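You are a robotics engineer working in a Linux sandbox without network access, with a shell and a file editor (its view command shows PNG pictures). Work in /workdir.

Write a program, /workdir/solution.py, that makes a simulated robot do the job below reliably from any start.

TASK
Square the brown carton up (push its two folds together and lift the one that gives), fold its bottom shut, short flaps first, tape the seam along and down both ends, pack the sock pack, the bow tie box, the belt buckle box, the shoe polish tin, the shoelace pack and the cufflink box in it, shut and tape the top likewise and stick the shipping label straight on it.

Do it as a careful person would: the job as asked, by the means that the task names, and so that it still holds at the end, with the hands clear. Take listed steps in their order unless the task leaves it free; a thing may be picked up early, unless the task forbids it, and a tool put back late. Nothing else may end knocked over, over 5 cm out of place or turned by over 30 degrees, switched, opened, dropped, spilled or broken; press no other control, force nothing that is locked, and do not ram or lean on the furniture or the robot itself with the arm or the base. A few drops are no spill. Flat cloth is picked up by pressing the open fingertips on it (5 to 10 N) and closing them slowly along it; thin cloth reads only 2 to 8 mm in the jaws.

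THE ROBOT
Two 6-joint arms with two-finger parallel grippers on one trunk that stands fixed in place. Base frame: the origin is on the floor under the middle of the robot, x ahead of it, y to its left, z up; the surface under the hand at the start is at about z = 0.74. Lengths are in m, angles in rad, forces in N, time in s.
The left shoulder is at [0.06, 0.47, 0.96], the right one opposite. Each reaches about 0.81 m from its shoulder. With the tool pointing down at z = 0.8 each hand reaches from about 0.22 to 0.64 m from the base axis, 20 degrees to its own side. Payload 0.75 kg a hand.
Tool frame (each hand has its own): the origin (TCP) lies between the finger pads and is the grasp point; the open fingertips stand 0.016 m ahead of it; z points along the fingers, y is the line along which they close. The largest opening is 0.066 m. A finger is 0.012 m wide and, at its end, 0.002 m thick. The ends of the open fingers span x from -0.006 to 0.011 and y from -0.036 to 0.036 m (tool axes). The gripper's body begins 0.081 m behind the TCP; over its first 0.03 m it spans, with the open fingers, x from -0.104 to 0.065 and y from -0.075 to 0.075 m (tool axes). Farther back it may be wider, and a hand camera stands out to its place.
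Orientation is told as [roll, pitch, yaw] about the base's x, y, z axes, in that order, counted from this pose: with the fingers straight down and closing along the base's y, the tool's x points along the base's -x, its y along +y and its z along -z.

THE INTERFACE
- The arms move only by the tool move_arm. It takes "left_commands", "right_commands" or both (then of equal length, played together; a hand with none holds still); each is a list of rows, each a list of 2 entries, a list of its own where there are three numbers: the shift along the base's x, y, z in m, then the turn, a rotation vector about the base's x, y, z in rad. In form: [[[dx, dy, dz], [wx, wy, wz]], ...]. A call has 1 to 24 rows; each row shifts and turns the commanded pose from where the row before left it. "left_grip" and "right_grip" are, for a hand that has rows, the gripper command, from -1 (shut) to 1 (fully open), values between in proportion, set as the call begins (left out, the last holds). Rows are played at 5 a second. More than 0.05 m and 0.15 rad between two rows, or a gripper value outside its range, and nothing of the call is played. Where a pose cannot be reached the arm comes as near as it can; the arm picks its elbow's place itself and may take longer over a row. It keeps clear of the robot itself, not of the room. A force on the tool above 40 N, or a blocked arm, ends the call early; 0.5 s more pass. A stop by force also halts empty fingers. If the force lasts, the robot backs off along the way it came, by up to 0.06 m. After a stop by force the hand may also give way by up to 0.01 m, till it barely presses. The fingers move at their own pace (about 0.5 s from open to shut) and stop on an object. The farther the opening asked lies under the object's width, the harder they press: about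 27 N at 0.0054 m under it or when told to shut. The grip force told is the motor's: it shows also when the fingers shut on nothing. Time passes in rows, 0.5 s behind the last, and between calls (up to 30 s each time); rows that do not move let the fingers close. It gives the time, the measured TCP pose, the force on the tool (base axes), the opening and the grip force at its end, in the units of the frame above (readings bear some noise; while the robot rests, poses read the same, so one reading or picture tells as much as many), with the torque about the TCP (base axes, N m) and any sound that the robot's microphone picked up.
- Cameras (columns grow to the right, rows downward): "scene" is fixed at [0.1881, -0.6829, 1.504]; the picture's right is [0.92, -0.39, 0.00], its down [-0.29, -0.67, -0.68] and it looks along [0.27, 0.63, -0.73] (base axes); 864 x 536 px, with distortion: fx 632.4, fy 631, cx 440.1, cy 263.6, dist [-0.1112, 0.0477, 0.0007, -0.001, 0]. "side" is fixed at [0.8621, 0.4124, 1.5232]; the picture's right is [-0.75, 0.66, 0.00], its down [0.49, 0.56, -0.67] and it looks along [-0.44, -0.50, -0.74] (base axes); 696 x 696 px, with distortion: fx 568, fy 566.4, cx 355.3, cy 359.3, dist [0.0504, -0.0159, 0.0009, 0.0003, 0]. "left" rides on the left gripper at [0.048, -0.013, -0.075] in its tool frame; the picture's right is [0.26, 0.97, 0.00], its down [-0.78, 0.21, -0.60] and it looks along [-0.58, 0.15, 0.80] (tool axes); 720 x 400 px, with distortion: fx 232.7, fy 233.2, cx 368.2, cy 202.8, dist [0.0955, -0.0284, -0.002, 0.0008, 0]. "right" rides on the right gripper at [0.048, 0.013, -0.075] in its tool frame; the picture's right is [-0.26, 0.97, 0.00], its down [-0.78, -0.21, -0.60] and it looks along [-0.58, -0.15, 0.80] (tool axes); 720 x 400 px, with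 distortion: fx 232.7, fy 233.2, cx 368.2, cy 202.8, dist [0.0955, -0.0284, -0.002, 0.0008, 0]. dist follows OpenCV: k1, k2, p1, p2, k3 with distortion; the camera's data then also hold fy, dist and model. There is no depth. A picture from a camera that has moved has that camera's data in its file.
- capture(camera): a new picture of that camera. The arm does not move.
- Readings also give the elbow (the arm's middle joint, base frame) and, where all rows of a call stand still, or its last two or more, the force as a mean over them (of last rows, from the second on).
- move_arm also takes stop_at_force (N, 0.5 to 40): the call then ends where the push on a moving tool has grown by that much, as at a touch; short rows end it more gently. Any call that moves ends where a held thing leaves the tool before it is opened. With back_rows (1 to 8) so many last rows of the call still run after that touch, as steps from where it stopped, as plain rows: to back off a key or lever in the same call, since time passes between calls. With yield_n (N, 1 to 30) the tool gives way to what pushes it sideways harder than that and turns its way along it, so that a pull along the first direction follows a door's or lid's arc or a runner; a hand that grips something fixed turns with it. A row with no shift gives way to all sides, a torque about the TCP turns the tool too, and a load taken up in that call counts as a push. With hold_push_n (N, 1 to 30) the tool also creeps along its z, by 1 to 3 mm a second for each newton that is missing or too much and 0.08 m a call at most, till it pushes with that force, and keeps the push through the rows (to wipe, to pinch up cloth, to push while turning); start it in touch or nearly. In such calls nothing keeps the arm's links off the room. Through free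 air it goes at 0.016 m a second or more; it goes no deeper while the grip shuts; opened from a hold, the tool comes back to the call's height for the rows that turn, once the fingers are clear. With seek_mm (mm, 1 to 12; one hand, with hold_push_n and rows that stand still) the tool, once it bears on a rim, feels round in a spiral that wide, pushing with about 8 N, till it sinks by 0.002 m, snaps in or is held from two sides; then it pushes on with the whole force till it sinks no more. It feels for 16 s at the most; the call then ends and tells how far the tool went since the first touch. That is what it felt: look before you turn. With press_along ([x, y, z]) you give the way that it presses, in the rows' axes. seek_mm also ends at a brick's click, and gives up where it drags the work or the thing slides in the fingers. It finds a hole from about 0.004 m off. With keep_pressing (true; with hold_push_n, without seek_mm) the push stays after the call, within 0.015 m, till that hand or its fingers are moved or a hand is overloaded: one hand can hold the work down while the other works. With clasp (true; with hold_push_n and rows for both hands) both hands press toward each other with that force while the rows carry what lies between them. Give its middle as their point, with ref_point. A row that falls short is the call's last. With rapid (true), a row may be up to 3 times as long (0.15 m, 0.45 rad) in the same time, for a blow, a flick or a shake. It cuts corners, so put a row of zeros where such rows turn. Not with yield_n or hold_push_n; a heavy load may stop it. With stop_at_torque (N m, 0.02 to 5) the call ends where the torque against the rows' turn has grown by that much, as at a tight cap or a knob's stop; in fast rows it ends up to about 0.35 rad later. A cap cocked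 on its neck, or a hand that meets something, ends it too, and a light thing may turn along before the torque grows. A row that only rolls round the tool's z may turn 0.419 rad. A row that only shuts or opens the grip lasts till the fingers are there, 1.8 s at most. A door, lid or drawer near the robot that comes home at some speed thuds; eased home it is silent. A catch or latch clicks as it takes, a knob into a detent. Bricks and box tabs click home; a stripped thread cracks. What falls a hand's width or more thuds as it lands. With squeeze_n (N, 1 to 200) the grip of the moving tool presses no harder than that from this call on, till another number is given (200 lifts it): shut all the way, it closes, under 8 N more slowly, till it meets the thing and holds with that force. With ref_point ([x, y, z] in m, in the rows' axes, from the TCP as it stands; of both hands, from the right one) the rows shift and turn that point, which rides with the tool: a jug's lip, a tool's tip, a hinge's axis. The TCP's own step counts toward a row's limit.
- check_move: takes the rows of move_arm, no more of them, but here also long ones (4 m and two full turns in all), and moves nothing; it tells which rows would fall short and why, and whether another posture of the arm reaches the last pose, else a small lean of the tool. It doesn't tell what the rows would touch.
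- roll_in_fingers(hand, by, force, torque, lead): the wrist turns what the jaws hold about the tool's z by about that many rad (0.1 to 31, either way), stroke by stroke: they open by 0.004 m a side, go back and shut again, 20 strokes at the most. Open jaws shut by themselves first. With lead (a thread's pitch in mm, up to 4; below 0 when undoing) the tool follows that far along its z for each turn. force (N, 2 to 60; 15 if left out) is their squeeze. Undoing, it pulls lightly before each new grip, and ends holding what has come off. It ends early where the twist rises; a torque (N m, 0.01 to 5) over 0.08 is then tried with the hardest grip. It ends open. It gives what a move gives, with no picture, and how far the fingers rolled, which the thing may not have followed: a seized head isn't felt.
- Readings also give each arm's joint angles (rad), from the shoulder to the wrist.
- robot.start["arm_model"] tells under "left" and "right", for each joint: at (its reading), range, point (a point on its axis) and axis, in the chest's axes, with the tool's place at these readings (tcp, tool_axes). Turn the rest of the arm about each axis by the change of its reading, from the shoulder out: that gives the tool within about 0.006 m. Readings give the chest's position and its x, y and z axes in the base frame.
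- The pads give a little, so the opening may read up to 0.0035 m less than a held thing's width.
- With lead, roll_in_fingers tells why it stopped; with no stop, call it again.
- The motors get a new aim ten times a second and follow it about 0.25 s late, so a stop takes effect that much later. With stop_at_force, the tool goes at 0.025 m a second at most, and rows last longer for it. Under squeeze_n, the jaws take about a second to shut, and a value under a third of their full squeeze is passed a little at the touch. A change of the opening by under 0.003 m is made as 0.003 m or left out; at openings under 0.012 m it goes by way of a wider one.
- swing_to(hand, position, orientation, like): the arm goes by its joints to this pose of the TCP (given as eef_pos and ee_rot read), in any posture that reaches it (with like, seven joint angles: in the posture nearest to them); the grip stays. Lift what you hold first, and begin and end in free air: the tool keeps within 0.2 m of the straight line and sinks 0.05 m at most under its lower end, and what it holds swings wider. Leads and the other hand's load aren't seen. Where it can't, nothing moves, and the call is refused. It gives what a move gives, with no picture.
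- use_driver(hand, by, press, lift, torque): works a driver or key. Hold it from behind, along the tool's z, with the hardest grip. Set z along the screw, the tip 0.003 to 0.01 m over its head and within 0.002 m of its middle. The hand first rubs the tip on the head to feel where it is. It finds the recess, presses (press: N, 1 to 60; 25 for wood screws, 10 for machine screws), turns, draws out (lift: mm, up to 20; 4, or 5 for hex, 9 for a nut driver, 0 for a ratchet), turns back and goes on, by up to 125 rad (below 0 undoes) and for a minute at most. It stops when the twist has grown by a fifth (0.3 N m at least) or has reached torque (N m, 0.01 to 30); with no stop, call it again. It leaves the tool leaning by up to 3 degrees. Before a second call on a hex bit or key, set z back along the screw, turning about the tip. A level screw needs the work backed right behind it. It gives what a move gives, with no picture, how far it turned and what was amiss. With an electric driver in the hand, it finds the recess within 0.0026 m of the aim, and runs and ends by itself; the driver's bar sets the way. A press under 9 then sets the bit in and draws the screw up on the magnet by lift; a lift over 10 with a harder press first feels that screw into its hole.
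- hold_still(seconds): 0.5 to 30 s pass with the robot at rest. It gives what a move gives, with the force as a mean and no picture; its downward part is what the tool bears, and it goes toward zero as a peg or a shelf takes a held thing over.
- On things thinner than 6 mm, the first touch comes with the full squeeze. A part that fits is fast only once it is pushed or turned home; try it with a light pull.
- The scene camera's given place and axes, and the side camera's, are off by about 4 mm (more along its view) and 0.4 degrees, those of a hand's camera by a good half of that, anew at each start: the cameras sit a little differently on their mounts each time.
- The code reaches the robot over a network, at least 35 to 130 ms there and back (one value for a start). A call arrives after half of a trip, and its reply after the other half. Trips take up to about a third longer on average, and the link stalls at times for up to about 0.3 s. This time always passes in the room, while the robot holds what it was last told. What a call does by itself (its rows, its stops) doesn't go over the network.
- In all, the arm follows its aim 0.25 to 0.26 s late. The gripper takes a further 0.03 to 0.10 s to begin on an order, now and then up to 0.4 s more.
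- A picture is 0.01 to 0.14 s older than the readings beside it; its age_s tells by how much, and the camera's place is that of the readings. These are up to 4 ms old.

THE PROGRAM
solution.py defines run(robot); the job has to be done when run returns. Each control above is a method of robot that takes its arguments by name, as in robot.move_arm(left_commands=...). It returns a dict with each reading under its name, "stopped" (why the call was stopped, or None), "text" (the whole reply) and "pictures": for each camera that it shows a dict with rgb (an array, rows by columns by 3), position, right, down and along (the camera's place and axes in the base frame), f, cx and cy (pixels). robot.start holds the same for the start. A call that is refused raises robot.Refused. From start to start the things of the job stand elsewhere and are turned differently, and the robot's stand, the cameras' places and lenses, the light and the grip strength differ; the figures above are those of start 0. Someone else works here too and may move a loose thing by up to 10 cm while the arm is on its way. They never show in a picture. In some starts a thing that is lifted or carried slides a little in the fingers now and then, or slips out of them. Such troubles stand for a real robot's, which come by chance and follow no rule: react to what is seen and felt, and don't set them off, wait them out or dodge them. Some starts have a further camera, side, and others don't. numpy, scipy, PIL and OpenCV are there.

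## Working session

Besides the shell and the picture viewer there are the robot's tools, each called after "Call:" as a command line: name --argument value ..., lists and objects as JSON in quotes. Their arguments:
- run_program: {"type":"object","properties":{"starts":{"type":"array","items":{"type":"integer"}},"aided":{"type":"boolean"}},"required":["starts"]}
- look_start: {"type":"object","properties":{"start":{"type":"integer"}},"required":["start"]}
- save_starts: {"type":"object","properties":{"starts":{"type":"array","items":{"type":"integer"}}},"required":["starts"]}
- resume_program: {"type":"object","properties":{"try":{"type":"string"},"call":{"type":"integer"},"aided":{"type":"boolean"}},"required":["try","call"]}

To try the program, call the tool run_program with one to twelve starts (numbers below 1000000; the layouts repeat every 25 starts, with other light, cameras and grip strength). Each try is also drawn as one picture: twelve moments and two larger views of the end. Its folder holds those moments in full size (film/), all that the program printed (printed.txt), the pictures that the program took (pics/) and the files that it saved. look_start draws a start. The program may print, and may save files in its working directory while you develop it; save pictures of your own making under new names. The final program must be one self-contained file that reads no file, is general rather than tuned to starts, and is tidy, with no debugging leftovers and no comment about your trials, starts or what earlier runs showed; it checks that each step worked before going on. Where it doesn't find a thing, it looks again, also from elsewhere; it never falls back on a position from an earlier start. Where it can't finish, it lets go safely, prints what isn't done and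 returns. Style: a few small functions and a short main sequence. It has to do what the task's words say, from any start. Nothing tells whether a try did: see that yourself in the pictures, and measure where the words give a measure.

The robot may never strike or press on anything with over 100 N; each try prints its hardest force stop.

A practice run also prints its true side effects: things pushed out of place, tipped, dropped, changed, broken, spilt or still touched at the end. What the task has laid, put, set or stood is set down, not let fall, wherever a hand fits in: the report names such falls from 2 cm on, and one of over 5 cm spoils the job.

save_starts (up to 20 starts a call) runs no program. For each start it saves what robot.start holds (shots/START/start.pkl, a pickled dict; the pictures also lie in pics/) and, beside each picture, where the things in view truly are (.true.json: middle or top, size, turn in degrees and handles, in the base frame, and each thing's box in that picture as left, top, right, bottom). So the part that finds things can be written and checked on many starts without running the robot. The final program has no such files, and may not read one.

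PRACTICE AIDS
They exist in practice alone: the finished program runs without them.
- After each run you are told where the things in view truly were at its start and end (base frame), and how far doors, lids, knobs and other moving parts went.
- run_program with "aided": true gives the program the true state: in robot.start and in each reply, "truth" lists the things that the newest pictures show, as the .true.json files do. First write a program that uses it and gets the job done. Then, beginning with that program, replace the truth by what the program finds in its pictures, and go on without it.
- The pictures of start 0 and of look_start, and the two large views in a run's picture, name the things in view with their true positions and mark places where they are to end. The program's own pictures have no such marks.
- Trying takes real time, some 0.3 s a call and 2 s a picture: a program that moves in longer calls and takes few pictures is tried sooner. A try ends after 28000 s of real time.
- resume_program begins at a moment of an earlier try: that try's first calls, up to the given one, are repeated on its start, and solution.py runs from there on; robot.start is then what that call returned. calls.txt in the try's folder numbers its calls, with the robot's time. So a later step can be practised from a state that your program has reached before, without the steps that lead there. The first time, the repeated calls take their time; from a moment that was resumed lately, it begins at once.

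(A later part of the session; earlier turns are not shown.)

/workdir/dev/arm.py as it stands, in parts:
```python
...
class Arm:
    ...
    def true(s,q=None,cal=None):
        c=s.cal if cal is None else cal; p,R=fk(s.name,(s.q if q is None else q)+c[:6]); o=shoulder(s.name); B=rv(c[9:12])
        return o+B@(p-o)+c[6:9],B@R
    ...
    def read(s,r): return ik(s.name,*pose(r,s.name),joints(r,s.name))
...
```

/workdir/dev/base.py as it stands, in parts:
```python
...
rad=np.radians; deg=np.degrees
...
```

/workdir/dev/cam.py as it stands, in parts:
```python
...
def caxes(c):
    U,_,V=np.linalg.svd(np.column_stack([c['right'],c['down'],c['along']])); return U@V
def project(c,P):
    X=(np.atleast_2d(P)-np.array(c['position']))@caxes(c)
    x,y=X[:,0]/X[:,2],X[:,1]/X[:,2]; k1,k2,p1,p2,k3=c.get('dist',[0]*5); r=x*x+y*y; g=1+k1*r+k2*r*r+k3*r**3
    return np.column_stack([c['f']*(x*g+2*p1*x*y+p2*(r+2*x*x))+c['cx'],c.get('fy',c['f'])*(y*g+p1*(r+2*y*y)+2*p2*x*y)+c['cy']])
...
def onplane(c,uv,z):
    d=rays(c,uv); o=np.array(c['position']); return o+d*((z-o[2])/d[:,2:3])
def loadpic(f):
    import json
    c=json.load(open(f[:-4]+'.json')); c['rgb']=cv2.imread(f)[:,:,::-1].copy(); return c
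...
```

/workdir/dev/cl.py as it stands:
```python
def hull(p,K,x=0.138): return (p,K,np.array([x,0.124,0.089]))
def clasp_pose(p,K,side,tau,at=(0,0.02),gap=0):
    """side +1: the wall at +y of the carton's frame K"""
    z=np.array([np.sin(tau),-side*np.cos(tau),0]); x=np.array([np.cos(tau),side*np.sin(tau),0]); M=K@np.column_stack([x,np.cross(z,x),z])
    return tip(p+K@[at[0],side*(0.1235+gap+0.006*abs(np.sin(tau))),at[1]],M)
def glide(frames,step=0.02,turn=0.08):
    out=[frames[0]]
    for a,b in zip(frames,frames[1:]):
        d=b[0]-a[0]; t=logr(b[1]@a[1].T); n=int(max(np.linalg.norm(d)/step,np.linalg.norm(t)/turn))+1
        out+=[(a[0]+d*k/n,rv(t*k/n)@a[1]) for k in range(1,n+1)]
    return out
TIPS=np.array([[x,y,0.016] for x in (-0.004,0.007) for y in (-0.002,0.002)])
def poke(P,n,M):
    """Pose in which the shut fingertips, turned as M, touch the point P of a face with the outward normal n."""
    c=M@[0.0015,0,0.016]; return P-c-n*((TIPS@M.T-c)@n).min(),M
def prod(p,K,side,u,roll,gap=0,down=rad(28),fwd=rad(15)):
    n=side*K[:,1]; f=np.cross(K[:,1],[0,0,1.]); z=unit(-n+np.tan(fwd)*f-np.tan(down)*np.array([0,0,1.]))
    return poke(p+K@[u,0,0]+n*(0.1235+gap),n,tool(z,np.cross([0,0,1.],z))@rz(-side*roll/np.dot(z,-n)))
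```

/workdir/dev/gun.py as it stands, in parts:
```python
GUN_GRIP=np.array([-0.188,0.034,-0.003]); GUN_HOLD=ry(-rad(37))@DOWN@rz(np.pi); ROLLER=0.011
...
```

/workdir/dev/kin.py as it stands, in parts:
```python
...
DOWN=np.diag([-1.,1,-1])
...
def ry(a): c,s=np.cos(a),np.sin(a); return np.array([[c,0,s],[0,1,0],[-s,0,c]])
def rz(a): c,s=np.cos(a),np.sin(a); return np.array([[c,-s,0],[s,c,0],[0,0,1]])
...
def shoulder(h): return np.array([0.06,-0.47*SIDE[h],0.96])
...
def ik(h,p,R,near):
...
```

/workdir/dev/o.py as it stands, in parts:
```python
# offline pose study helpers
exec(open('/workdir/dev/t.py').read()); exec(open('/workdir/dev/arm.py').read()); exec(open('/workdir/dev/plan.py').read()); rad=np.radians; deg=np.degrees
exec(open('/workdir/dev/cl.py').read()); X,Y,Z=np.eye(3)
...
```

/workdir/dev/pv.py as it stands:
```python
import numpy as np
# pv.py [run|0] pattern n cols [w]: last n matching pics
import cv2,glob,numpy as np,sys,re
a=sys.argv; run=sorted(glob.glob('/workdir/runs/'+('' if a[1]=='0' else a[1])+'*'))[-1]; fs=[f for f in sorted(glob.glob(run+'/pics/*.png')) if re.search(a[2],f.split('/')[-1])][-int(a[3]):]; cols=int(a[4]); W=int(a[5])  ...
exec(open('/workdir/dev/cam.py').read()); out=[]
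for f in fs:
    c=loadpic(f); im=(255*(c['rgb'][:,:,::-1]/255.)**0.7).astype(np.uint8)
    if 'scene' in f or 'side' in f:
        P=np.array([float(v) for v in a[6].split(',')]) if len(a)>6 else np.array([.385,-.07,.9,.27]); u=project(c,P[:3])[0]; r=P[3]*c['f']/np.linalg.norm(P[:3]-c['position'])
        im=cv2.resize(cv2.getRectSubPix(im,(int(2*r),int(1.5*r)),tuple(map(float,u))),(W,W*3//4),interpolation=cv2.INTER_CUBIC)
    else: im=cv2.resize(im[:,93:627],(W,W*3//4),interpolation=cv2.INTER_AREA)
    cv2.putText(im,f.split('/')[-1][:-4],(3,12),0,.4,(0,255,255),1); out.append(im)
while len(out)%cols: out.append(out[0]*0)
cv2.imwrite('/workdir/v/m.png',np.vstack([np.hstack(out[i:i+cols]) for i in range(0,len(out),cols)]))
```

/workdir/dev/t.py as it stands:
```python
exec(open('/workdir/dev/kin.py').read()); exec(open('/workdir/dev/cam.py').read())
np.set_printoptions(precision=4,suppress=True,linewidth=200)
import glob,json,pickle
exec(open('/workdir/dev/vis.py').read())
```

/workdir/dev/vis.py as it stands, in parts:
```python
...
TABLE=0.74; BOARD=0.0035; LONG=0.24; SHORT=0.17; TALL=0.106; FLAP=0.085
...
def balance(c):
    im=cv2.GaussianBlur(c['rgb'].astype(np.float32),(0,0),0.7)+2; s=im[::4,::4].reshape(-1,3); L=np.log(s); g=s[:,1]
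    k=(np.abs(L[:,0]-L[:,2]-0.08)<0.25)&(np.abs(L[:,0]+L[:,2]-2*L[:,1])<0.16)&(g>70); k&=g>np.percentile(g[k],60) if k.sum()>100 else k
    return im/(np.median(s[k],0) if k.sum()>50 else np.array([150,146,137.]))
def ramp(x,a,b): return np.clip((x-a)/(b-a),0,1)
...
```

Call:
resume_program --try "052_start24" --call 217 --aided true

```text
start 24: the program crashed; ended at 394 s after 70 calls; force stops 0; side effects: tape gun is still touched; picture: runs/053_start24/film.png
truly, at the start (base frame, m): brown carton middle [0.43, -0.035, 0.742], turned -90.0 degrees; sock pack middle [0.289, 0.184, 0.759], turned 62.0 degrees; brown carton inside top [0.383, -0.035, 0.828], turned -90.0 degrees; bow tie box middle [0.507, 0.162, 0.753], turned 92.0 degrees; belt buckle box middle [0.39, 0.277, 0.752], turned -87.0 degrees; shoe polish tin middle [0.467, 0.264, 0.751], turned 97.0 degrees; shoelace pack middle [0.601, 0.116, 0.75], turned -1.0 degrees; cufflink box middle [0.305, 0.275, 0.755], turned -95.0 degrees; shipping label middle [0.59, 0.225, 0.815], turned -90.0 degrees; small sail middle [0.355, 0.381, 0.779], turned -90.0 degrees; small sail middle [0.355, 0.436, 0.779], turned -90.0 degrees; topmast middle [0.49, 0.355, 0.783], turned -70.0 degrees; brown carton front bottom flap middle [0.334, -0.035, 0.742], turned to 0.0 degrees (shut 90.0, open 0.0); brown carton back bottom flap middle [0.334, -0.205, 0.752], turned to 0.0 degrees (shut 90.0, open 0.0); brown carton left bottom flap middle [0.338, 0.0, 0.749], turned to 0.0 degrees (shut 90.0, open 0.0); brown carton back wall middle [0.43, -0.205, 0.752], turned to 178.0 degrees (shut 90.0, open 0.0)
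truly, at the end (base frame, m): brown carton middle [0.342, -0.12, 0.879], turned -36.0 degrees; sock pack middle [0.289, 0.184, 0.759], turned 62.0 degrees; brown carton inside top [0.393, -0.049, 0.926], turned -36.0 degrees; bow tie box middle [0.507, 0.163, 0.753], turned 92.0 degrees; belt buckle box middle [0.39, 0.277, 0.752], turned -87.0 degrees; shoe polish tin middle [0.467, 0.264, 0.751], turned 97.0 degrees; shoelace pack middle [0.603, 0.117, 0.75], turned -2.0 degrees; cufflink box middle [0.305, 0.275, 0.755], turned -95.0 degrees; shipping label middle [0.59, 0.225, 0.815], turned -90.0 degrees; blue tape gun middle [0.294, -0.236, 1.373], turned 21.0 degrees; small sail middle [0.355, 0.491, 0.779], turned -90.0 degrees; small sail middle [0.355, 0.436, 0.779], turned -90.0 degrees; small sail middle [0.355, 0.381, 0.779], turned -90.0 degrees; sail stand middle [0.355, 0.435, 0.77], turned -90.0 degrees; topmast middle [0.49, 0.475, 0.783], turned -90.0 degrees; topmast middle [0.49, 0.415, 0.783], turned -80.0 degrees
truly, parts that move: brown carton front bottom flap turns from 90 (shut) to 0 (open) degrees: 0 at the start, 0 to 90.5 on the way, 90.2 at the end; brown carton back bottom flap turns from 90 (shut) to 0 (open) degrees: 0 at the start, 0 to 90.6 on the way, 90.5 at the end; brown carton left bottom flap turns from 90 (shut) to 0 (open) degrees: 0 at the start, 0 to 97.1 on the way, 96.8 at the end; brown carton back wall turns from 90 (shut) to 0 (open) degrees: 178 at the start, 89.2 to 178 on the way, 89.2 at the end; brown carton right bottom flap turns from 90 (shut) to 0 (open) degrees: 92.2 at the start, 92 to 94 on the way, 92.6 at the end; brown carton left wall turns from 90 (shut) to 0 (open) degrees: 90.1 at the start,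 90 to 90.8 on the way, 90.8 at the end; brown carton right wall turns from 90 (shut) to 0 (open) degrees: 90.1 at the start, 90.1 to 90.1 on the way, 90.1 at the end; brown carton left top flap turns from 90 (shut) to 0 (open) degrees: 0 at the start, 0 to 0 on the way, 0 at the end
Traceback (most recent call last):
  File "solution.py", line 585, in run
    lay_tape(rig,box,gun,box.boxes(),True); travel(rig,L,PARK['left'],box.boxes()); put_gun(rig,gun,box.boxes()); travel(rig,R,PARK['right'],box.boxes()); true_place(rig,box,'done'); checkpoint(rig,'taped',box=box,gun=gun)
                                                                                    ~~~~~~~^^^^^^^^^^^^^^^^^^^^^
  File "solution.py", line 545, in put_gun
    R=rig.R; gun.seat(R,GUN_GRIP,GUN_HOLD); way,q=gun_way(R,gun,(0.11,0.004,-0.002,0.05)); travel(rig,R,q,obstacles); rig.go(right=way[1],step=0.012)
                                                                                           ~~~~~~^^^^^^^^^^^^^^^^^^^
  File "solution.py", line 362, in travel
    return all(rig.slew(arm,q) for q in route(arm,goal,rig.other(arm),boxes))
  File "solution.py", line 362, in <genexpr>
    return all(rig.slew(arm,q) for q in route(arm,goal,rig.other(arm),boxes))
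               ~~~~~~~~^^^^^^^
  File "solution.py", line 258, in slew
    n=min(next((k+1 for k,q in enumerate(path) if bent(q)),len(path)),10); s.swing(a,path[n-1])
                                                                           ~~~~~~~^^^^^^^^^^^^^
  File "solution.py", line 249, in swing
    s.call('swing_to',hand=a.name,position=g[0].tolist(),orientation=e.tolist(),like=np.insert(q,2,0).tolist()); a.sent=g
    ~~~~~~^^^^^^^^^^^^^^^^^^^^^^^^^^^^^^^^^^^^^^^^^^^^^^^^^^^^^^^^^^^^^^^^^^^^^^^^^^^^^^^^^^^^^^^^^^^^^^^^^^^^^
  File "solution.py", line 371, in _logged
    COUNT[0]+=1; r=_call(s,name,**kw)
                   ~~~~~^^^^^^^^^^^^^
  File "solution.py", line 207, in call
    r=getattr(s.robot,name)(**kw)
Refused: it found no way there; nothing moved
```

```bash
cd /workdir; dev/ls '^[0-9]+ r|#|!!' | sed 's/| wall.*| gun/gun/' | cut -c1-400;  python3 dev/pv.py 0 'right|left' 3 3 500; cp v/m.png v/b.png; python3 dev/pv.py 0 'scene|side' 3 3 500 .385,-.07,.9,.22; python3 -c "
import cv2,numpy as np
cv2.imwrite('/workdir/v/m.png',np.vstack([cv2.imread('/workdir/v/m.png'),cv2.imread('/workdir/v/b.png')]))"
```

```text
218 re[-4 0 1]f[1.3 0.7 -0.4]; 219 re[-2 1 0]f[-1.8 -1.9 0.4]; 220 re[2 -1 -6]f[-1. -1.1 0.4]; 
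## pried 0.0 0.0
221 re[-3 3 -1]f[-4.1 0.1 1.9]; 
## pried 0.1 0.004
222 re[-1 1 -1]f[-4.1 0.1 1.5]; 
## pried 0.0 0.007000000000000006
223 re[1 -2 0]f[-3.3 1.7 0.2]; 
## pried 0.0 0.011000000000000008
224 re[1 -3 0]f[-5.2 1.1 1.3]; 
## pried 0.1 0.015000000000000006
225 re[2 -3 -1]f[-6. 1.3 2.6]; 
## pried 0.1 0.018000000000000013
226 re[2 -3 -1]f[-6.7 1.5 2.6]; 
## pried 0.5 0.02100000000000002
227 re[0 -1 -1]f[-5.1 2.6 0.8]; 
 !! ['heard: rip']
## pried 0.9 0.020000000000000014
228 re[-2 2 2]f[-5.2 1.5 1.1]; 
## pried 0.9 0.016000000000000018
229 re[-4 6 0]f[-4.2 0.4 2.5]; 
## pried 0.9 0.012000000000000018
230 re[-5 8 0]f[-0.1 1.8 -0.3]; 
## pried 0.9 0.008000000000000018
231 re[-5 6 2]f[-1.2 -0.4 0.6]; 
 ## 233 wall ([0.338,-0.142,0.879],-33.0,90) gun ([0.554,-0.175,1.07],138.0,91,[[0.546,-0.172,1.164]])
 ## @@ wall pivot 6.7 grip [-0.192 0.037 -0.001] yaw 3.3
234 re[-5 4 0]f[0.9 0.1 1.4]; 235 re[-2 -1 4]f[-1.1 -1.9 0.5]; 236 re[1 -4 -7]f[-2.9 -2.6 1.3]; 237 re[3 -10 -12]f[-7.4 -2.8 3.]; 
 !! ['heard: rip']
238 re[9 -12 -17]f[-6.8 0.6 1.5]; 239 re[11 -16 -8]f[-8.8 3.2 -0.4]; 240 re[7 -8 -4]f[-11.6 1.7 2.6]; 241 re[12 -13 -3]f[-14.2 3.3 1.2]; 242 re[13 -12 -4]f[-14.1 5. 0.8]; 243 re[6 -9 2]f[-13.5 3.5 0.6]; 244 re[7 -7 0]f[-14.1 2.9 0.2]; 245 re[-39 23 -2]f[0.6 -2.7 0.1]; 
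 !! ['heard: snap']
 ## 247 half ([0.335,-0.141,0.879],-35.0,90) gun ([0.347,-0.085,1.057],-126.0,56,[[0.363,-0.034,1.136]])
 ## @@ half pivot -26.8 grip [-0.208 0.034 0.003] yaw -2.7
250 re[-5 1 -10]f[-0.7 -1.6 0.2]; 251 re[0 2 -8]f[-0.4 -0.9 0.3]; 252 re[-2 -1 0]f[-0.6 -1.8 0.1]; 253 re[-2 1 -2]f[2.3 2.3 -3.]; 254 re[1 0 0]f[-0.8 -1.8 1.5]; 255 re[0 0 0]f[-0. -0.5 0.1]; 
 ## 257 top ([0.343,-0.122,0.879],-36.0,90) gun ([0.195,0.022,1.035],-67.0,75,[[0.155,0.105,1.058]])
 ## @@ top pivot -24.7 grip [-0.207 0.031 0.006] yaw -0.4
265 re[-2 -2 -3]f[0.1 -0.7 -0.5]; 266 re[0 -2 4]f[1.3 2.1 1.1]; 267 re[1 1 5]f[0.2 0.3 0.7]; 268 re[23 -5 -3]f[-0.3 -0.6 0.6]; 269 re[16 -5 4]f[2. 1.3 -0.3]; 270 re[13 -5 1]f[-0.9 0.9 0.4]; 271 re[4 -3 11]f[-1.9 -1.1 0.5]; 272 re[2 -3 8]f[-2.2 -1.3 0.8]; 273 re[-1 0 1]f[-0.5 0.9 -1.]; 
 ## 275 down ([0.343,-0.122,0.879],-36.0,90) gun ([0.192,0.011,0.968],-71.0,75,[[0.158,0.097,0.989]])
 ## @@ down pivot -29.0 grip [-0.206 0.032 0.005] yaw -1.0
276 re[-4 -2 4]f[2.6 3.4 -2.7]; 277 re[2 -3 2]f[-0.2 -0.2 -0.2]; 
 ## 281 cut ([0.342,-0.12,0.879],-36.0,90) gun ([0.084,-0.043,1.012],-71.0,75,[[0.05,0.043,1.034]])
 ## @@ cut pivot -28.9 grip [-0.206 0.031 0.006] yaw -1.5
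## gun turn 4 [[-0.0095 -0.1391 2.5757 0.9272 0.111 2.0183]
284 re[0 -3 4]f[1.3 2.5 -3.]; 285 re[0 -5 2]f[2.1 3.4 1.4]; 286 re[-3 -4 -1]f[-164.1 -151.9 -213.9]; 
 ~~~~~~~~~~~~^^
Refused: it found no way there; nothing moved
```

View /workdir/v/m.png

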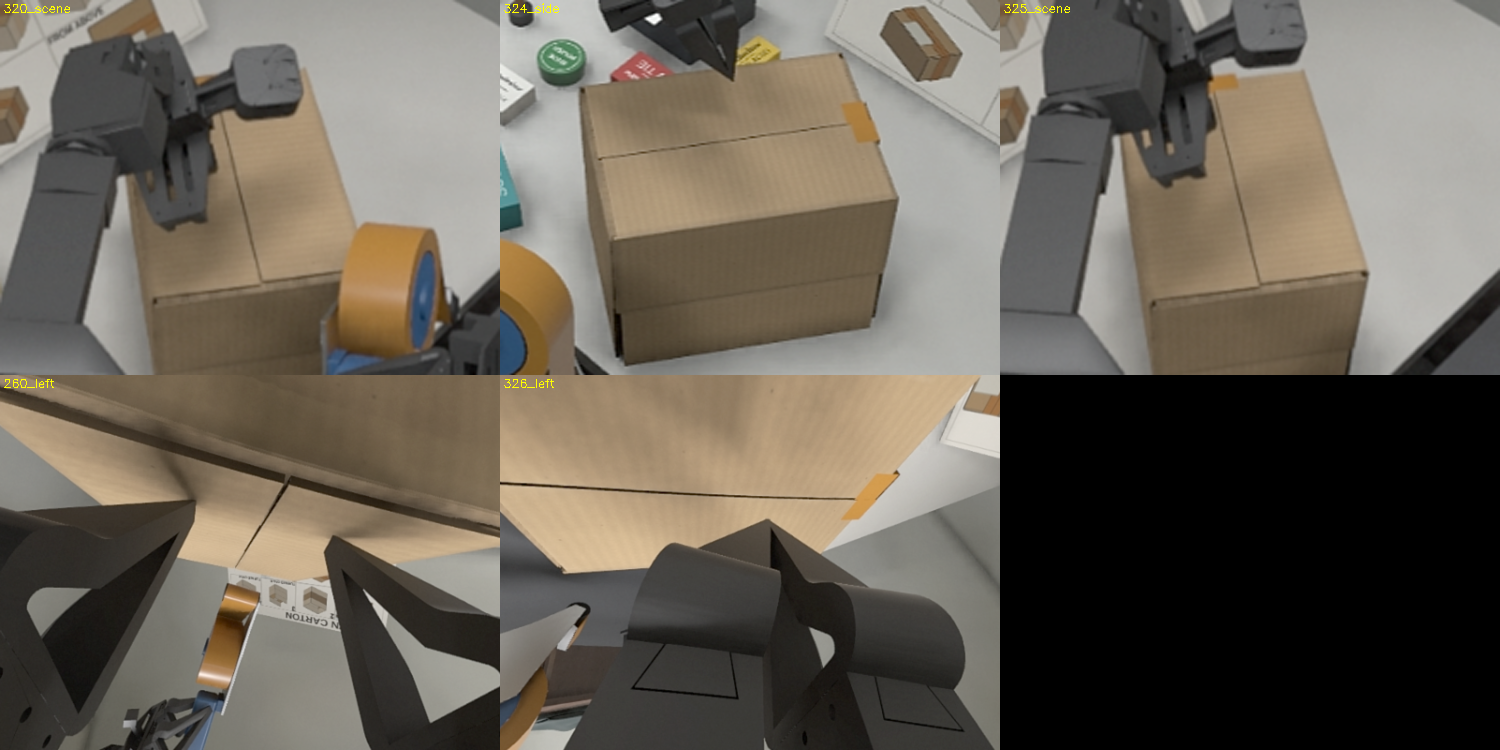

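```bash
cd /workdir
cat > dev/a13.py <<'E'
exec(open('/workdir/dev/o.py').read()); exec(open('/workdir/dev/box.py').read()); exec(open('/workdir/dev/gun.py').read())
import json
for s in range(25):
    T={}
    for f in sorted(glob.glob(f'/workdir/shots/{s}/pics/*.true.json')):
        for t in json.load(open(f))['things']: T[t['name']]=t
    g=T.get('blue tape gun'); c=T['brown carton']
    if not g: print(s,'none'); continue
    yaw=rad(g['yaw']); G=rz(yaw); o=np.array(g['centre'])-G@[-.144,.051,0]; p=o+G@GUN_GRIP; d=p-shoulder('right'); out=''
    for sl in (30,37,45):
        M=G@ry(-rad(sl))@DOWN@rz(np.pi); q=ik('right',p,M,np.array([0,0,2,3,.5,0])); out+=' | %5.2f %5.2f %5.2f %5.2f'%tuple(q[2:])
    print(s,np.round(o[:2],2),'yaw %4.0f rel %4.0f r %.2f'%(g['yaw'],g['yaw']-deg(np.arctan2(d[1],d[0])),np.hypot(*d[:2])),out,'| carton',c['centre'][:2],c['yaw']+90)
E
sed -i '1s/^/import glob\n/' dev/a13.py; python3 dev/a13.py
```

```text
0 none
1 none
2 none
3 none
4 none
5 none
6 none
7 none
8 none
9 none
10 none
11 none
12 none
13 none
14 none
15 none
16 none
17 none
18 none
19 none
20 none
21 none
22 none
23 none
24 none
```

```bash
cd /workdir; ls shots/0 shots/0/pics; python3 -c "
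import json,glob
for f in sorted(glob.glob('shots/0/pics/*.true.json')): print(f,[t['name'] for t in json.load(open(f))['things']])
"; cat dev/t.py; grep -l gun shots/*/pics/*.true.json | wc -l
```

```text
shots/0:
pics
start.pkl

shots/0/pics:
000_left.json
000_left.png
000_left.true.json
000_right.json
000_right.png
000_right.true.json
000_scene.json
000_scene.png
000_scene.true.json
000_side.json
000_side.png
000_side.true.json
shots/0/pics/000_left.true.json ['brown carton', 'sock pack', 'brown carton inside', 'bow tie box', 'belt buckle box', 'shoe polish tin', 'shoelace pack', 'cufflink box', 'shipping label', 'brown carton front bottom flap', 'brown carton left bottom flap', 'small sail', 'brown carton back bottom flap', 'brown carton left wall', 'brown carton right bottom flap', 'small sail']
shots/0/pics/000_right.true.json ['brown carton', 'sock pack', 'brown carton inside', 'bow tie box', 'belt buckle box', 'shoe polish tin', 'shoelace pack', 'cufflink box', 'shipping label', 'brown carton front bottom flap', 'brown carton left bottom flap', 'small sail', 'brown carton back bottom flap', 'brown carton left wall', 'brown carton right bottom flap', 'small sail']
shots/0/pics/000_scene.true.json ['brown carton', 'sock pack', 'brown carton inside', 'bow tie box', 'belt buckle box', 'shoe polish tin', 'shoelace pack', 'cufflink box', 'shipping label', 'brown carton front bottom flap', 'brown carton left bottom flap', 'small sail', 'brown carton back bottom flap', 'brown carton left wall', 'brown carton right bottom flap', 'small sail']
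shots/0/pics/000_side.true.json ['brown carton', 'sock pack', 'brown carton inside', 'bow tie box', 'belt buckle box', 'shoe polish tin', 'shoelace pack', 'cufflink box', 'shipping label', 'brown carton front bottom flap', 'brown carton left bottom flap', 'small sail', 'brown carton back bottom flap', 'brown carton left wall', 'brown carton right bottom flap', 'small sail']
exec(open('/workdir/dev/kin.py').read()); exec(open('/workdir/dev/cam.py').read())
np.set_printoptions(precision=4,suppress=True,linewidth=200)
import glob,json,pickle
exec(open('/workdir/dev/vis.py').read())
0
```

```bash
cd /workdir; cat > dev/a14.py <<'E'
exec(open('/workdir/dev/t.py').read())
import sys
ims=[]
for s in map(int,sys.argv[2:]):
    c=loadpic(f'/workdir/shots/{s}/pics/000_{sys.argv[1]}.png'); im=cv2.resize(c['rgb'][:,:,::-1],(540,335) if sys.argv[1]=='scene' else (540,300),interpolation=cv2.INTER_AREA); cv2.putText(im,str(s),(3,14),0,.5,(0,255,255),1); ims.append(im)
cv2.imwrite('/workdir/v/m.png',np.vstack([np.hstack(ims[i:i+3]) for i in range(0,len(ims),3)]))
E
python3 dev/a14.py scene 0 2 4 6 9 13 16 19 22; ls shots/*/pics/000_side.png | wc -l
```

```text
25
```

View /workdir/v/m.png

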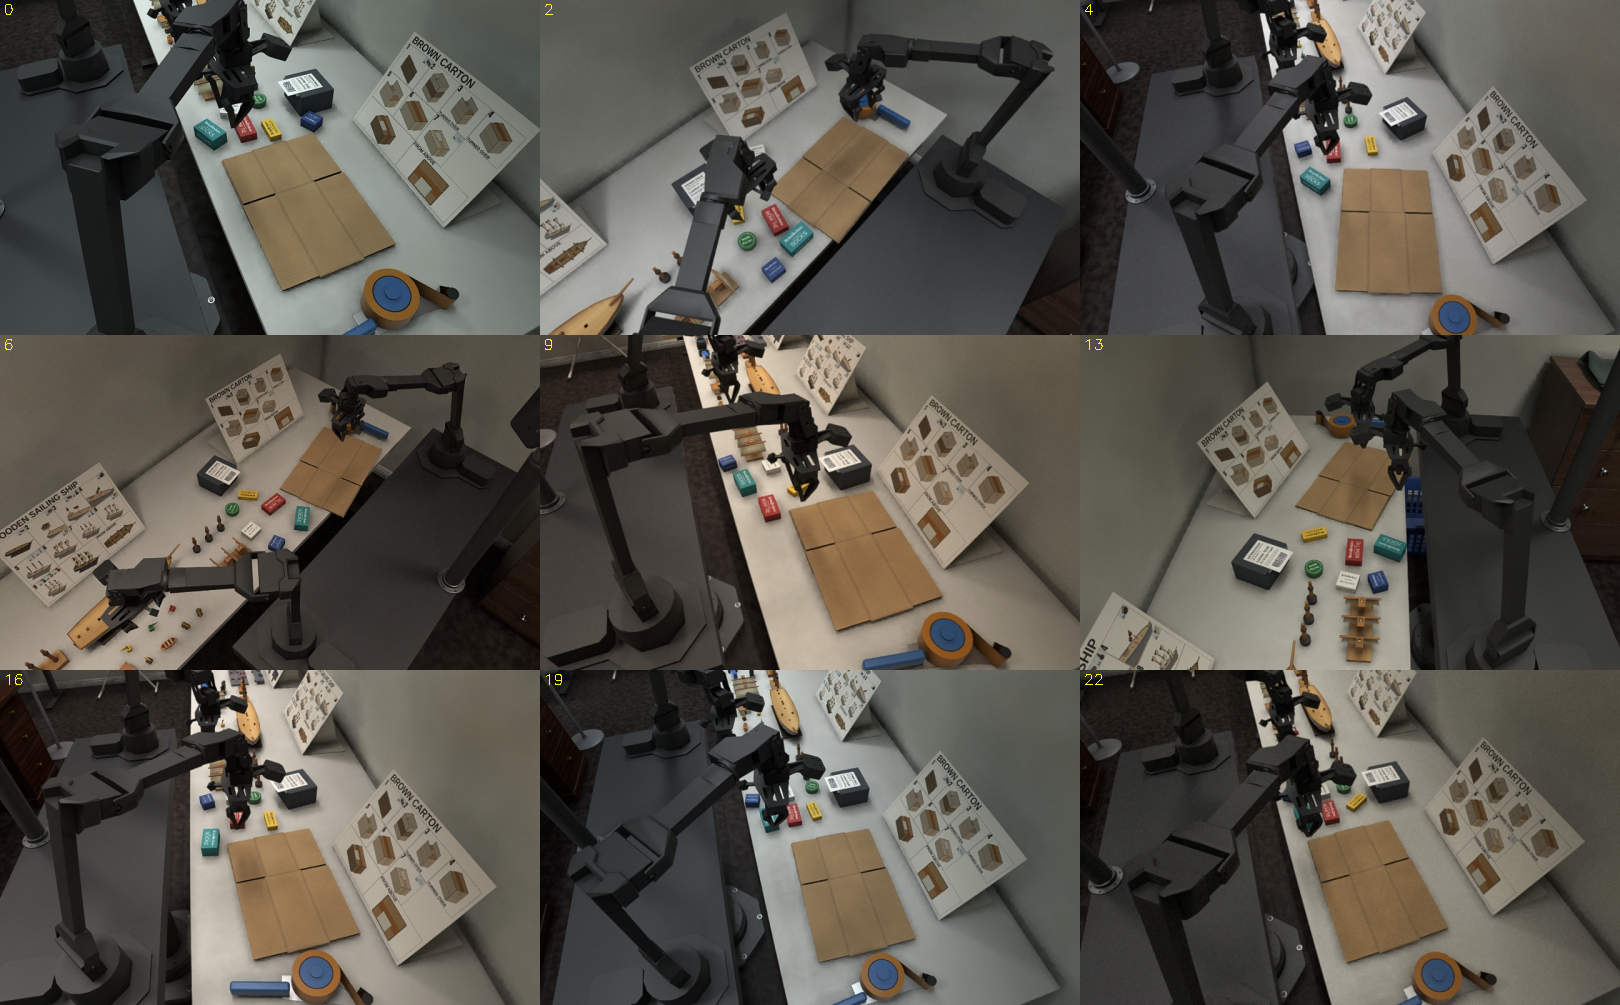

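```bash
cd /workdir; cat > dev/a15.py <<'E'
exec(open('/workdir/dev/t.py').read())
import collections
S=collections.defaultdict(list); W=[]
for s in range(25):
    for cam in ('side','scene','left','right'):
        f=f'/workdir/shots/{s}/pics/000_{cam}.png'; c=loadpic(f); im=balance(c); T=json.load(open(f[:-4]+'.true.json'))['things']
        for t in T:
            if t['name'] in ('sock pack','bow tie box','belt buckle box','shoe polish tin','shoelace pack','cufflink box','shipping label','brown carton'):
                if s==0 and cam=='side': print(t)
                g=np.linspace(-.38,.38,9); sz=t['size']; P=np.array([[a*sz[0],b*sz[1],sz[2]/2] for a in g for b in g])*([.7,.7,1] if 'tin' in t['name'] else 1)
                if 'carton' in t['name']: P=P*[.3,.3,0]
                P=P@rz(np.radians(t['yaw'])).T+t['centre']
                if ((P-c['position'])@c['along']).min()<.05: continue
                uv=project(c,P).round().astype(int)
                if uv.min()<0 or (uv>=im.shape[1::-1]).any(): continue
                m=np.median(im[uv[:,1],uv[:,0]],0)
                S[t['name']].append(m)
for n,v in S.items():
    v=np.array(v); h=cv2.cvtColor(v[None].astype(np.float32),cv2.COLOR_RGB2HSV)[0]; k=(h[:,1]>0.3)&(h[:,2]>.25) if 'buckle' not in n and 'label' not in n else h[:,2]>.7
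    print(n,k.sum(),len(k),'rgb',np.median(v[k],0).round(2),'H',np.percentile((h[k,0]+30)%360-30,[0,5,50,95,100]).round(),'S',np.percentile(h[k,1],[0,5,50,95,100]).round(2),'V',np.percentile(h[k,2],[0,5,50,95,100]).round(2))
E
python3 dev/a15.py
```

```text
{'name': 'brown carton', 'centre': [0.48, -0.085, 0.742], 'size': [0.24, 0.106, 0.004], 'yaw': -90.0, 'tilt': 0, 'foot_top_z': [0.74, 0.743], 'box': [291, 389, 404, 455]}
{'name': 'sock pack', 'centre': [0.342, 0.129, 0.759], 'size': [0.085, 0.05, 0.038], 'yaw': -67.0, 'tilt': 0, 'foot_top_z': [0.74, 0.778], 'box': [451, 394, 514, 447]}
{'name': 'bow tie box', 'centre': [0.44, 0.12, 0.753], 'size': [0.085, 0.048, 0.026], 'yaw': -92.0, 'tilt': 0, 'foot_top_z': [0.74, 0.766], 'box': [407, 423, 468, 483]}
{'name': 'belt buckle box', 'centre': [0.43, 0.212, 0.752], 'size': [0.056, 0.05, 0.024], 'yaw': -29.0, 'tilt': 0, 'foot_top_z': [0.74, 0.764], 'box': [462, 466, 511, 509]}
{'name': 'shoe polish tin', 'centre': [0.523, 0.225, 0.751], 'size': [0.053, 0.053, 0.022], 'yaw': -90.0, 'tilt': 0, 'foot_top_z': [0.74, 0.762], 'box': [432, 512, 470, 553]}
{'name': 'shoelace pack', 'centre': [0.51, 0.088, 0.75], 'size': [0.075, 0.034, 0.02], 'yaw': 89.0, 'tilt': 0, 'foot_top_z': [0.74, 0.76], 'box': [367, 441, 415, 490]}
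{'name': 'cufflink box', 'centre': [0.63, 0.07, 0.755], 'size': [0.05, 0.044, 0.03], 'yaw': 119.0, 'tilt': 0, 'foot_top_z': [0.74, 0.77], 'box': [301, 479, 345, 520]}
{'name': 'shipping label', 'centre': [0.64, 0.175, 0.815], 'size': [0.076, 0.114, 0.0], 'yaw': -90.0, 'tilt': 0, 'foot_top_z': [0.814, 0.816], 'box': [314, 493, 418, 592]}
brown carton 89 96 rgb [0.86 0.7  0.52] H [31. 32. 32. 34. 34.] S [0.37 0.38 0.39 0.4  0.41] V [0.59 0.72 0.86 0.93 0.97]
sock pack 60 70 rgb [0.45 0.78 0.81] H [182. 183. 186. 188. 189.] S [0.31 0.33 0.44 0.51 0.55] V [0.66 0.69 0.81 0.96 1.13]
bow tie box 81 92 rgb [0.92 0.47 0.47] H [-2. -1.  0.  2.  9.] S [0.32 0.38 0.49 0.56 0.58] V [0.32 0.72 0.92 1.04 1.11]
belt buckle box 79 86 rgb [1.16 1.17 1.17] H [-13.  20. 192. 234. 290.] S [0.   0.   0.01 0.03 0.04] V [0.75 0.89 1.17 1.38 1.4 ]
shoe polish tin 54 94 rgb [0.44 0.67 0.5 ] H [129. 132. 135. 138. 140.] S [0.3  0.3  0.34 0.41 0.43] V [0.52 0.58 0.67 0.77 0.8 ]
shoelace pack 63 97 rgb [1.08 0.91 0.39] H [31. 44. 46. 53. 56.] S [0.42 0.55 0.63 0.68 0.69] V [0.63 0.76 1.08 1.2  1.22]
cufflink box 62 75 rgb [0.4  0.48 0.75] H [ 33. 223. 224. 226. 235.] S [0.37 0.39 0.46 0.55 0.57] V [0.56 0.64 0.75 0.91 1.01]
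shipping label 71 93 rgb [1.2  1.21 1.23] H [127. 208. 220. 232. 239.] S [0.   0.01 0.03 0.05 0.06] V [0.72 0.94 1.23 1.35 1.41]
```

```bash
cd /workdir; cat > dev/see.py <<'E'
from scipy.optimize import minimize
CORNERS=np.array([[x,y,z] for x in (-1,1) for y in (-1,1) for z in (-1,1)])
def cuboid(middle,half,M=np.eye(3)): return middle+CORNERS*half@M.T
def drum(middle,radius,half): return np.array([[radius*np.cos(a),radius*np.sin(a),z] for a in np.arange(20)*np.pi/10 for z in (-half,half)])+middle
def hsv(c):
    if 'hsv' not in c: c['hsv']=cv2.cvtColor(balance(c).astype(np.float32),cv2.COLOR_RGB2HSV)
    return c['hsv']
def likeness(c,paint):
    """How much each pixel speaks for (up to 1) or against (down to -1) a paint; the dark robot says nothing."""
    if paint not in c:
        h,s,v=hsv(c).transpose(2,0,1); hue,spread,pale,deep=paint
        like=ramp(np.abs((h-hue+180)%360-180),spread+5,spread)*ramp(s,pale-0.06,pale+0.06)*ramp(s,deep+0.06,deep-0.06)*ramp(v,0.08,0.16)
        c[paint]=(like-(1-like)*(1-(v<0.42)*ramp(s,0.35,0.25))).astype(np.float32)
    return c[paint]
def cover(c,paint,solids):
    """Sum of the likeness over the picture of some convex solids, and the area of that picture."""
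    W=likeness(c,paint); hulls=[]
    for P in solids:
        X=(P-c['position'])@c['axes']
        if X[:,2].min()>0.02 and (np.abs(X[:,:2])/X[:,2:]).min(0).max()<1.8: hulls.append(np.clip(project(c,P),-2000,2000))
    if not hulls: return 0,0
    lo=np.maximum(np.vstack(hulls).min(0).astype(int)-1,0); hi=np.maximum(np.vstack(hulls).max(0).astype(int)+3,0); W=W[lo[1]:hi[1],lo[0]:hi[0]]
    if not W.size: return 0,0
    mask=np.zeros(W.shape,np.uint8)
    for uv in hulls: cv2.fillConvexPoly(mask,cv2.convexHull(((uv-lo)*16).astype(np.int32)),255,cv2.LINE_AA,4)
    return (W*mask).sum()/255,mask.sum()/255
def agreement(views,parts):
    sums=np.array([cover(c,*part) for c in views for part in parts]).sum(0); return sums[0],sums[0]/max(sums[1],1)
def match(views,model,guesses,steps,keep=3):
    """The parameters near the best guesses at which the model's painted solids fit the views best, and how well."""
    cost=lambda x:-agreement(views,model(x))[0]; guesses=sorted(map(np.array,guesses),key=cost)[:keep]
    found=[minimize(cost,x,method='Nelder-Mead',options=dict(initial_simplex=np.vstack([x,x+np.diag(steps)]),xatol=0.03*min(steps),fatol=2,maxfev=80*len(x))) for x in guesses]
    if not found: return None,-1
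    x=min(found,key=lambda r:r.fun).x; return x,agreement(views,model(x))[1]
def blobs(c,paint,height,least,most=1):
    """Where the patches of a paint with an area between least and most lie, if they are that high above the table."""
    n,_,stats,middles=cv2.connectedComponentsWithStats(cv2.morphologyEx((likeness(c,paint)>0).astype(np.uint8),cv2.MORPH_CLOSE,np.ones((3,3))))
    if n<2: return []
    P=onplane(c,middles[1:],TABLE+height); depth=(P-c['position'])@c['axes'][:,2]; area=stats[1:,4]*(depth/c['f'])**2
    return list(P[(depth>0)&(area>least)&(area<most)&(P[:,0]>0.2)&(P[:,0]<0.8)&(np.abs(P[:,1])<0.75),:2])
BLUE=(212,8,0.3,1.1); ORANGE=(33,7,0.53,1.1); CARD=(32,9,0.2,0.55)
ROLL=np.array([-0.103,0.059,0])
GUN_PARTS=[(BLUE,[drum(ROLL+[0,0,0.024],0.037,0.001),cuboid([-0.23,0.034,0],[0.065,0.011,0.016])]),(ORANGE,[drum(ROLL,0.0535,0.024)])]
def placed(parts,p,M): return [(paint,[p+P@M.T for P in solids]) for paint,solids in parts]
def find_gun(views):
    lying=lambda x:(np.array([x[0],x[1],TABLE+0.029])-rz(x[2])@ROLL,rz(x[2]))
    hubs=[p for c in views for p in blobs(c,BLUE,0.053,0.001,0.008)]
    x,score=match(views,lambda x:placed(GUN_PARTS,*lying(x)),[(*p,a) for p in hubs for a in np.arange(0,6.2,0.2)],[0.006,0.006,0.06])
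    return (lying(x)[0],x[2],score) if x is not None else None
def sketch(c,parts):
    im=c['rgb'][:,:,::-1].copy()
    for _,solids in parts:
        for P in solids: cv2.polylines(im,[cv2.convexHull((project(c,P)*16).astype(np.int32))],True,(0,255,0),1,cv2.LINE_AA,4)
    return im
E
cat > dev/a16.py <<'E'
exec(open('/workdir/dev/t.py').read()); exec(open('/workdir/dev/see.py').read())
def lp(f): c=loadpic(f); c['axes']=caxes(c); c['position']=np.array(c['position']); return c
import time
ims=[]; out={}
for s in range(25):
    t=time.time(); V=[lp(f'/workdir/shots/{s}/pics/000_{n}.png') for n in ('side','scene')]; r=find_gun(V); print(s,r and (r[0][:2].round(3),round((np.degrees(r[1])+180)%360-180),round(r[2],2)),round(time.time()-t,1)); out[s]=r
    if s in (9,16,0,24):
        for c in V:
            u=project(c,r[0]+rz(r[1])@[-.14,.04,0])[0]; ims.append(cv2.resize(cv2.getRectSubPix(sketch(c,placed(GUN_PARTS,r[0],rz(r[1]))),(260,195),tuple(map(float,u))),(400,300)))
pickle.dump(out,open('/workdir/dev/guns.pkl','wb'))
cv2.imwrite('/workdir/v/m.png',np.vstack([np.hstack(ims[i:i+4]) for i in (0,4)]))
E
python3 dev/a16.py
```

```text
0 (array([ 0.632, -0.518]), 7, np.float64(0.21)) 0.3
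1 (array([ 0.679, -0.5  ]), 11, np.float64(0.23)) 0.3
2 (array([ 0.599, -0.643]), 2, np.float64(0.21)) 0.3
3 (array([ 0.604, -0.537]), 24, np.float64(0.03)) 0.3
4 (array([ 0.644, -0.607]), 8, np.float64(0.27)) 0.3
5 (array([ 0.618, -0.616]), -11, np.float64(0.27)) 0.3
6 (array([ 0.618, -0.491]), 9, np.float64(0.15)) 0.2
7 (array([ 0.586, -0.569]), 9, np.float64(0.22)) 0.3
8 (array([ 0.591, -0.571]), 8, np.float64(0.2)) 0.3
9 (array([ 0.724, -0.768]), -9, np.float64(0.3)) 0.3
10 (array([ 0.724, -0.471]), 18, np.float64(0.31)) 0.3
11 (array([ 0.622, -0.54 ]), 2, np.float64(0.2)) 0.3
12 (array([ 0.679, -0.579]), 7, np.float64(0.26)) 0.3
13 (array([ 0.582, -0.717]), -15, np.float64(0.25)) 0.3
14 (array([ 0.638, -0.568]), 8, np.float64(0.26)) 0.3
15 (array([ 0.695, -0.538]), -2, np.float64(0.28)) 0.2
16 (array([ 0.606, -0.589]), -9, np.float64(0.17)) 0.3
17 (array([ 0.612, -0.627]), -2, np.float64(0.3)) 0.3
18 (array([ 0.65, -0.57]), -7, np.float64(0.26)) 0.3
19 (array([ 0.631, -0.625]), 7, np.float64(0.17)) 0.2
20 (array([ 0.683, -0.468]), 12, np.float64(0.29)) 0.3
21 (array([ 0.582, -0.568]), -9, np.float64(0.31)) 0.3
22 (array([ 0.633, -0.521]), 7, np.float64(0.08)) 0.3
23 (array([ 0.64 , -0.524]), 7, np.float64(0.17)) 0.2
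24 (array([ 0.586, -0.473]), 6, np.float64(0.25)) 0.3
```

View /workdir/v/m.png

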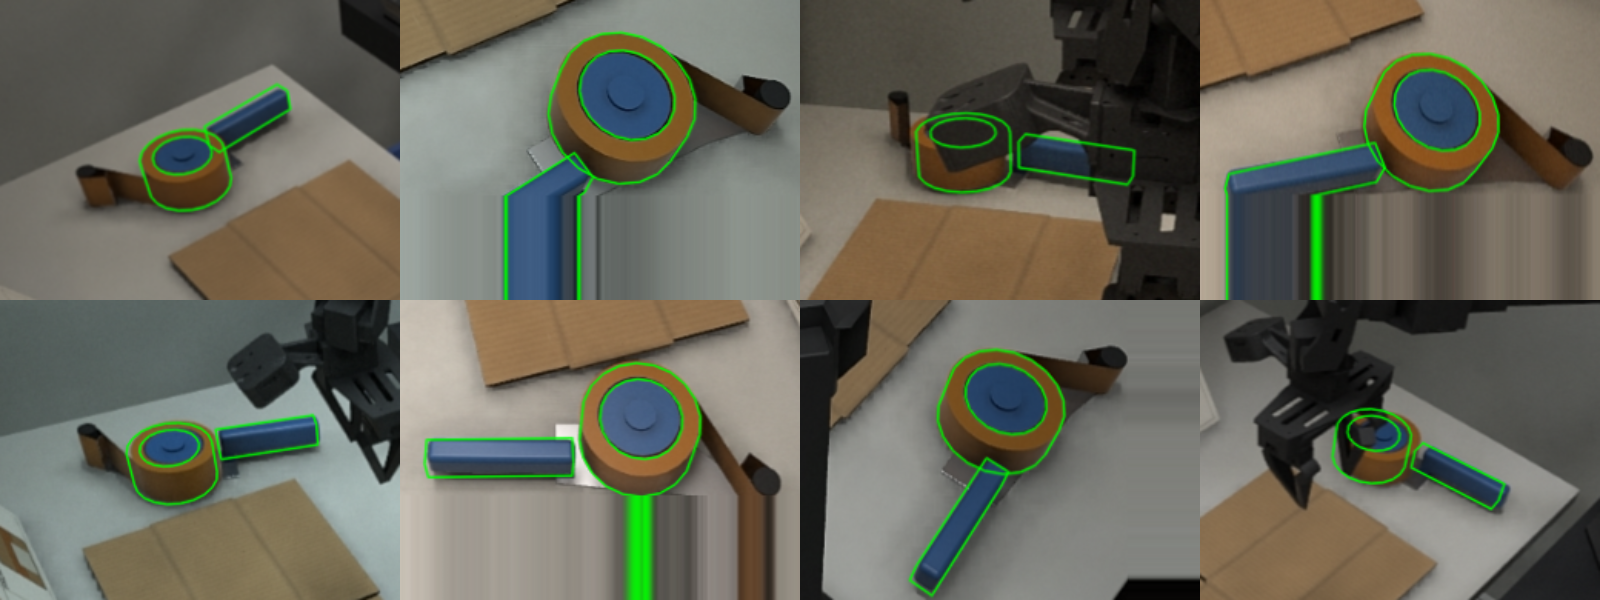

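```bash
cd /workdir; cat > dev/a13.py <<'E'
exec(open('/workdir/dev/o.py').read()); exec(open('/workdir/dev/box.py').read()); exec(open('/workdir/dev/gun.py').read())
guns=pickle.load(open('/workdir/dev/guns.pkl','rb'))
for s in range(25):
    c=json.load(open(f'/workdir/shots/{s}/pics/000_side.true.json'))['things'][0]
    o,yaw,_=guns[s]; yaw=(yaw+np.pi)%(2*np.pi)-np.pi; G=rz(yaw); p=o+G@GUN_GRIP; d=p-shoulder('right'); out=''
    for sl in (25,37,50,75):
        M=G@ry(-rad(sl))@DOWN@rz(np.pi); q=ik('right',p,M,np.array([0,0,2,3*np.sign(yaw-np.arctan2(d[1],d[0])),.5,0])); out+=' | %4.1f %4.1f %4.2f %4.1f'%tuple(q[2:])
    print(s,np.round(p[:2],2),'rel %3.0f r %.2f'%(deg(yaw-np.arctan2(d[1],d[0])),np.hypot(*d[:2])),out,'|',c['centre'][:2],c['yaw']+90)
E
python3 dev/a13.py
```

```text
0 [ 0.44 -0.51] rel  13 r 0.38  |  2.3  1.2 0.12  1.6 |  2.4  2.6 0.36  0.3 |  2.5  2.7 0.76  0.1 |  2.5  2.7 1.51 -0.1 | [0.48, -0.085] 0.0
1 [ 0.49 -0.5 ] rel  15 r 0.43  |  2.1  0.8 0.20  2.1 |  2.2  2.3 0.29  0.5 |  2.3  2.6 0.64  0.2 |  2.4  2.7 1.35 -0.0 | [0.468, -0.1] 25.0
2 [ 0.41 -0.62] rel  25 r 0.38  |  2.3  1.2 0.24  1.5 |  2.4  2.1 0.42  0.5 |  2.5  2.3 0.76  0.1 |  2.4  2.4 1.41 -0.1 | [0.355, -0.232] 3.0
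3 [ 0.42 -0.58] rel  41 r 0.37  |  2.2  1.0 0.39  1.3 |  2.3  1.6 0.53  0.7 |  2.4  1.8 0.78  0.3 |  2.3  1.9 1.31 -0.0 | [0.468, -0.167] 15.0
4 [ 0.45 -0.6 ] rel  26 r 0.41  |  2.1  0.9 0.28  1.7 |  2.3  1.9 0.38  0.7 |  2.3  2.3 0.69  0.3 |  2.3  2.4 1.33 -0.0 | [0.497, -0.168] -18.0
5 [ 0.44 -0.55] rel   0 r 0.39  |  2.3  0.1 0.03  3.0 |  2.4  3.1 0.33  0.0 |  2.5  3.1 0.75  0.0 |  2.5  3.1 1.55 -0.0 | [0.422, -0.145] 18.0
6 [ 0.43 -0.49] rel  12 r 0.37  |  2.4  1.5 0.11  1.4 |  2.5  2.6 0.39  0.2 |  2.6  2.8 0.80  0.0 |  2.6  2.7 1.58 -0.1 | [0.386, -0.121] 11.0
7 [ 0.4  -0.56] rel  25 r 0.35  |  2.4  1.5 0.23  1.2 |  2.5  2.2 0.46  0.3 |  2.6  2.4 0.82  0.1 |  2.5  2.3 1.48 -0.2 | [0.43, -0.135] 0.0
8 [ 0.4  -0.56] rel  24 r 0.35  |  2.4  1.4 0.22  1.2 |  2.5  2.2 0.45  0.4 |  2.6  2.4 0.81  0.1 |  2.5  2.3 1.48 -0.2 | [0.43, -0.135] 0.0
9 [ 0.54 -0.7 ] rel  16 r 0.54  |  1.6  0.3 0.43  2.5 |  1.8  1.3 0.23  1.6 |  1.9  2.3 0.41  0.5 |  2.0  2.6 1.04  0.1 | [0.574, -0.297] -2.0
10 [ 0.53 -0.5 ] rel  21 r 0.47  |  1.9  0.6 0.33  2.2 |  2.0  1.7 0.29  1.0 |  2.1  2.3 0.56  0.4 |  2.2  2.5 1.20  0.1 | [0.418, -0.131] -3.0
11 [ 0.43 -0.51] rel   9 r 0.38  |  2.3  1.4 0.09  1.6 |  2.5  2.8 0.37  0.2 |  2.5  2.9 0.78  0.0 |  2.5  2.8 1.57 -0.1 | [0.48, -0.085] 0.0
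12 [ 0.49 -0.57] rel  20 r 0.44  |  2.1  0.8 0.26  2.0 |  2.2  2.0 0.31  0.7 |  2.3  2.4 0.63  0.3 |  2.3  2.5 1.30  0.0 | [0.343, -0.169] 20.0
13 [ 0.41 -0.64] rel  10 r 0.39  |  2.3  1.2 0.11  1.8 |  2.4  2.7 0.35  0.2 |  2.5  2.8 0.75  0.1 |  2.5  2.8 1.52 -0.1 | [0.428, -0.172] -20.0
14 [ 0.45 -0.56] rel  21 r 0.40  |  2.2  1.1 0.22  1.7 |  2.3  2.2 0.37  0.5 |  2.4  2.4 0.72  0.2 |  2.4  2.5 1.40 -0.1 | [0.48, -0.135] 0.0
15 [ 0.51 -0.5 ] rel   1 r 0.45  |  2.0  0.0 0.16  3.1 |  2.2  3.1 0.19  0.0 |  2.3  3.1 0.58  0.0 |  2.3  3.1 1.33 -0.0 | [0.368, -0.096] 13.0
16 [ 0.43 -0.53] rel  -1 r 0.37  |  2.4 -2.4 0.01 -0.7 |  2.5 -3.1 0.38 -0.0 |  2.6 -3.1 0.81 -0.0 |  2.6 -3.1 1.63  0.0 | [0.494, -0.139] 5.0
17 [ 0.42 -0.59] rel  16 r 0.38  |  2.3  1.2 0.16  1.6 |  2.4  2.4 0.37  0.4 |  2.5  2.6 0.75  0.1 |  2.5  2.6 1.48 -0.1 | [0.379, -0.165] 5.0
18 [ 0.47 -0.51] rel  -1 r 0.41  |  2.2 -0.2 0.08 -2.9 |  2.3 -3.1 0.28 -0.0 |  2.4 -3.1 0.69 -0.0 |  2.5 -3.1 1.46  0.0 | [0.452, -0.074] -11.0
19 [ 0.44 -0.61] rel  28 r 0.41  |  2.2  1.0 0.29  1.6 |  2.3  1.9 0.40  0.7 |  2.3  2.2 0.70  0.3 |  2.3  2.3 1.33 -0.0 | [0.537, -0.216] -3.0
20 [ 0.49 -0.48] rel  13 r 0.43  |  2.1  0.7 0.19  2.2 |  2.2  2.4 0.27  0.5 |  2.3  2.7 0.63  0.1 |  2.4  2.7 1.35 -0.0 | [0.456, -0.089] 4.0
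21 [ 0.4 -0.5] rel  -3 r 0.34  |  2.5 -2.7 0.07 -0.4 |  2.6 -3.0 0.44 -0.0 |  2.7 -3.0 0.89  0.0 |  2.6 -3.0 1.74  0.1 | [0.431, -0.093] 3.0
22 [ 0.44 -0.51] rel  13 r 0.38  |  2.3  1.2 0.13  1.7 |  2.4  2.6 0.36  0.3 |  2.5  2.7 0.75  0.1 |  2.5  2.7 1.51 -0.1 | [0.48, -0.085] 0.0
23 [ 0.45 -0.51] rel  13 r 0.39  |  2.3  1.1 0.13  1.8 |  2.4  2.5 0.34  0.3 |  2.5  2.7 0.74  0.1 |  2.5  2.7 1.49 -0.1 | [0.48, -0.085] 0.0
24 [ 0.4  -0.46] rel   3 r 0.34  |  2.5  2.7 0.09  0.3 |  2.6  3.0 0.46  0.0 |  2.7  3.0 0.92 -0.0 |  2.7  3.0 1.77 -0.1 | [0.43, -0.035] 0.0
```

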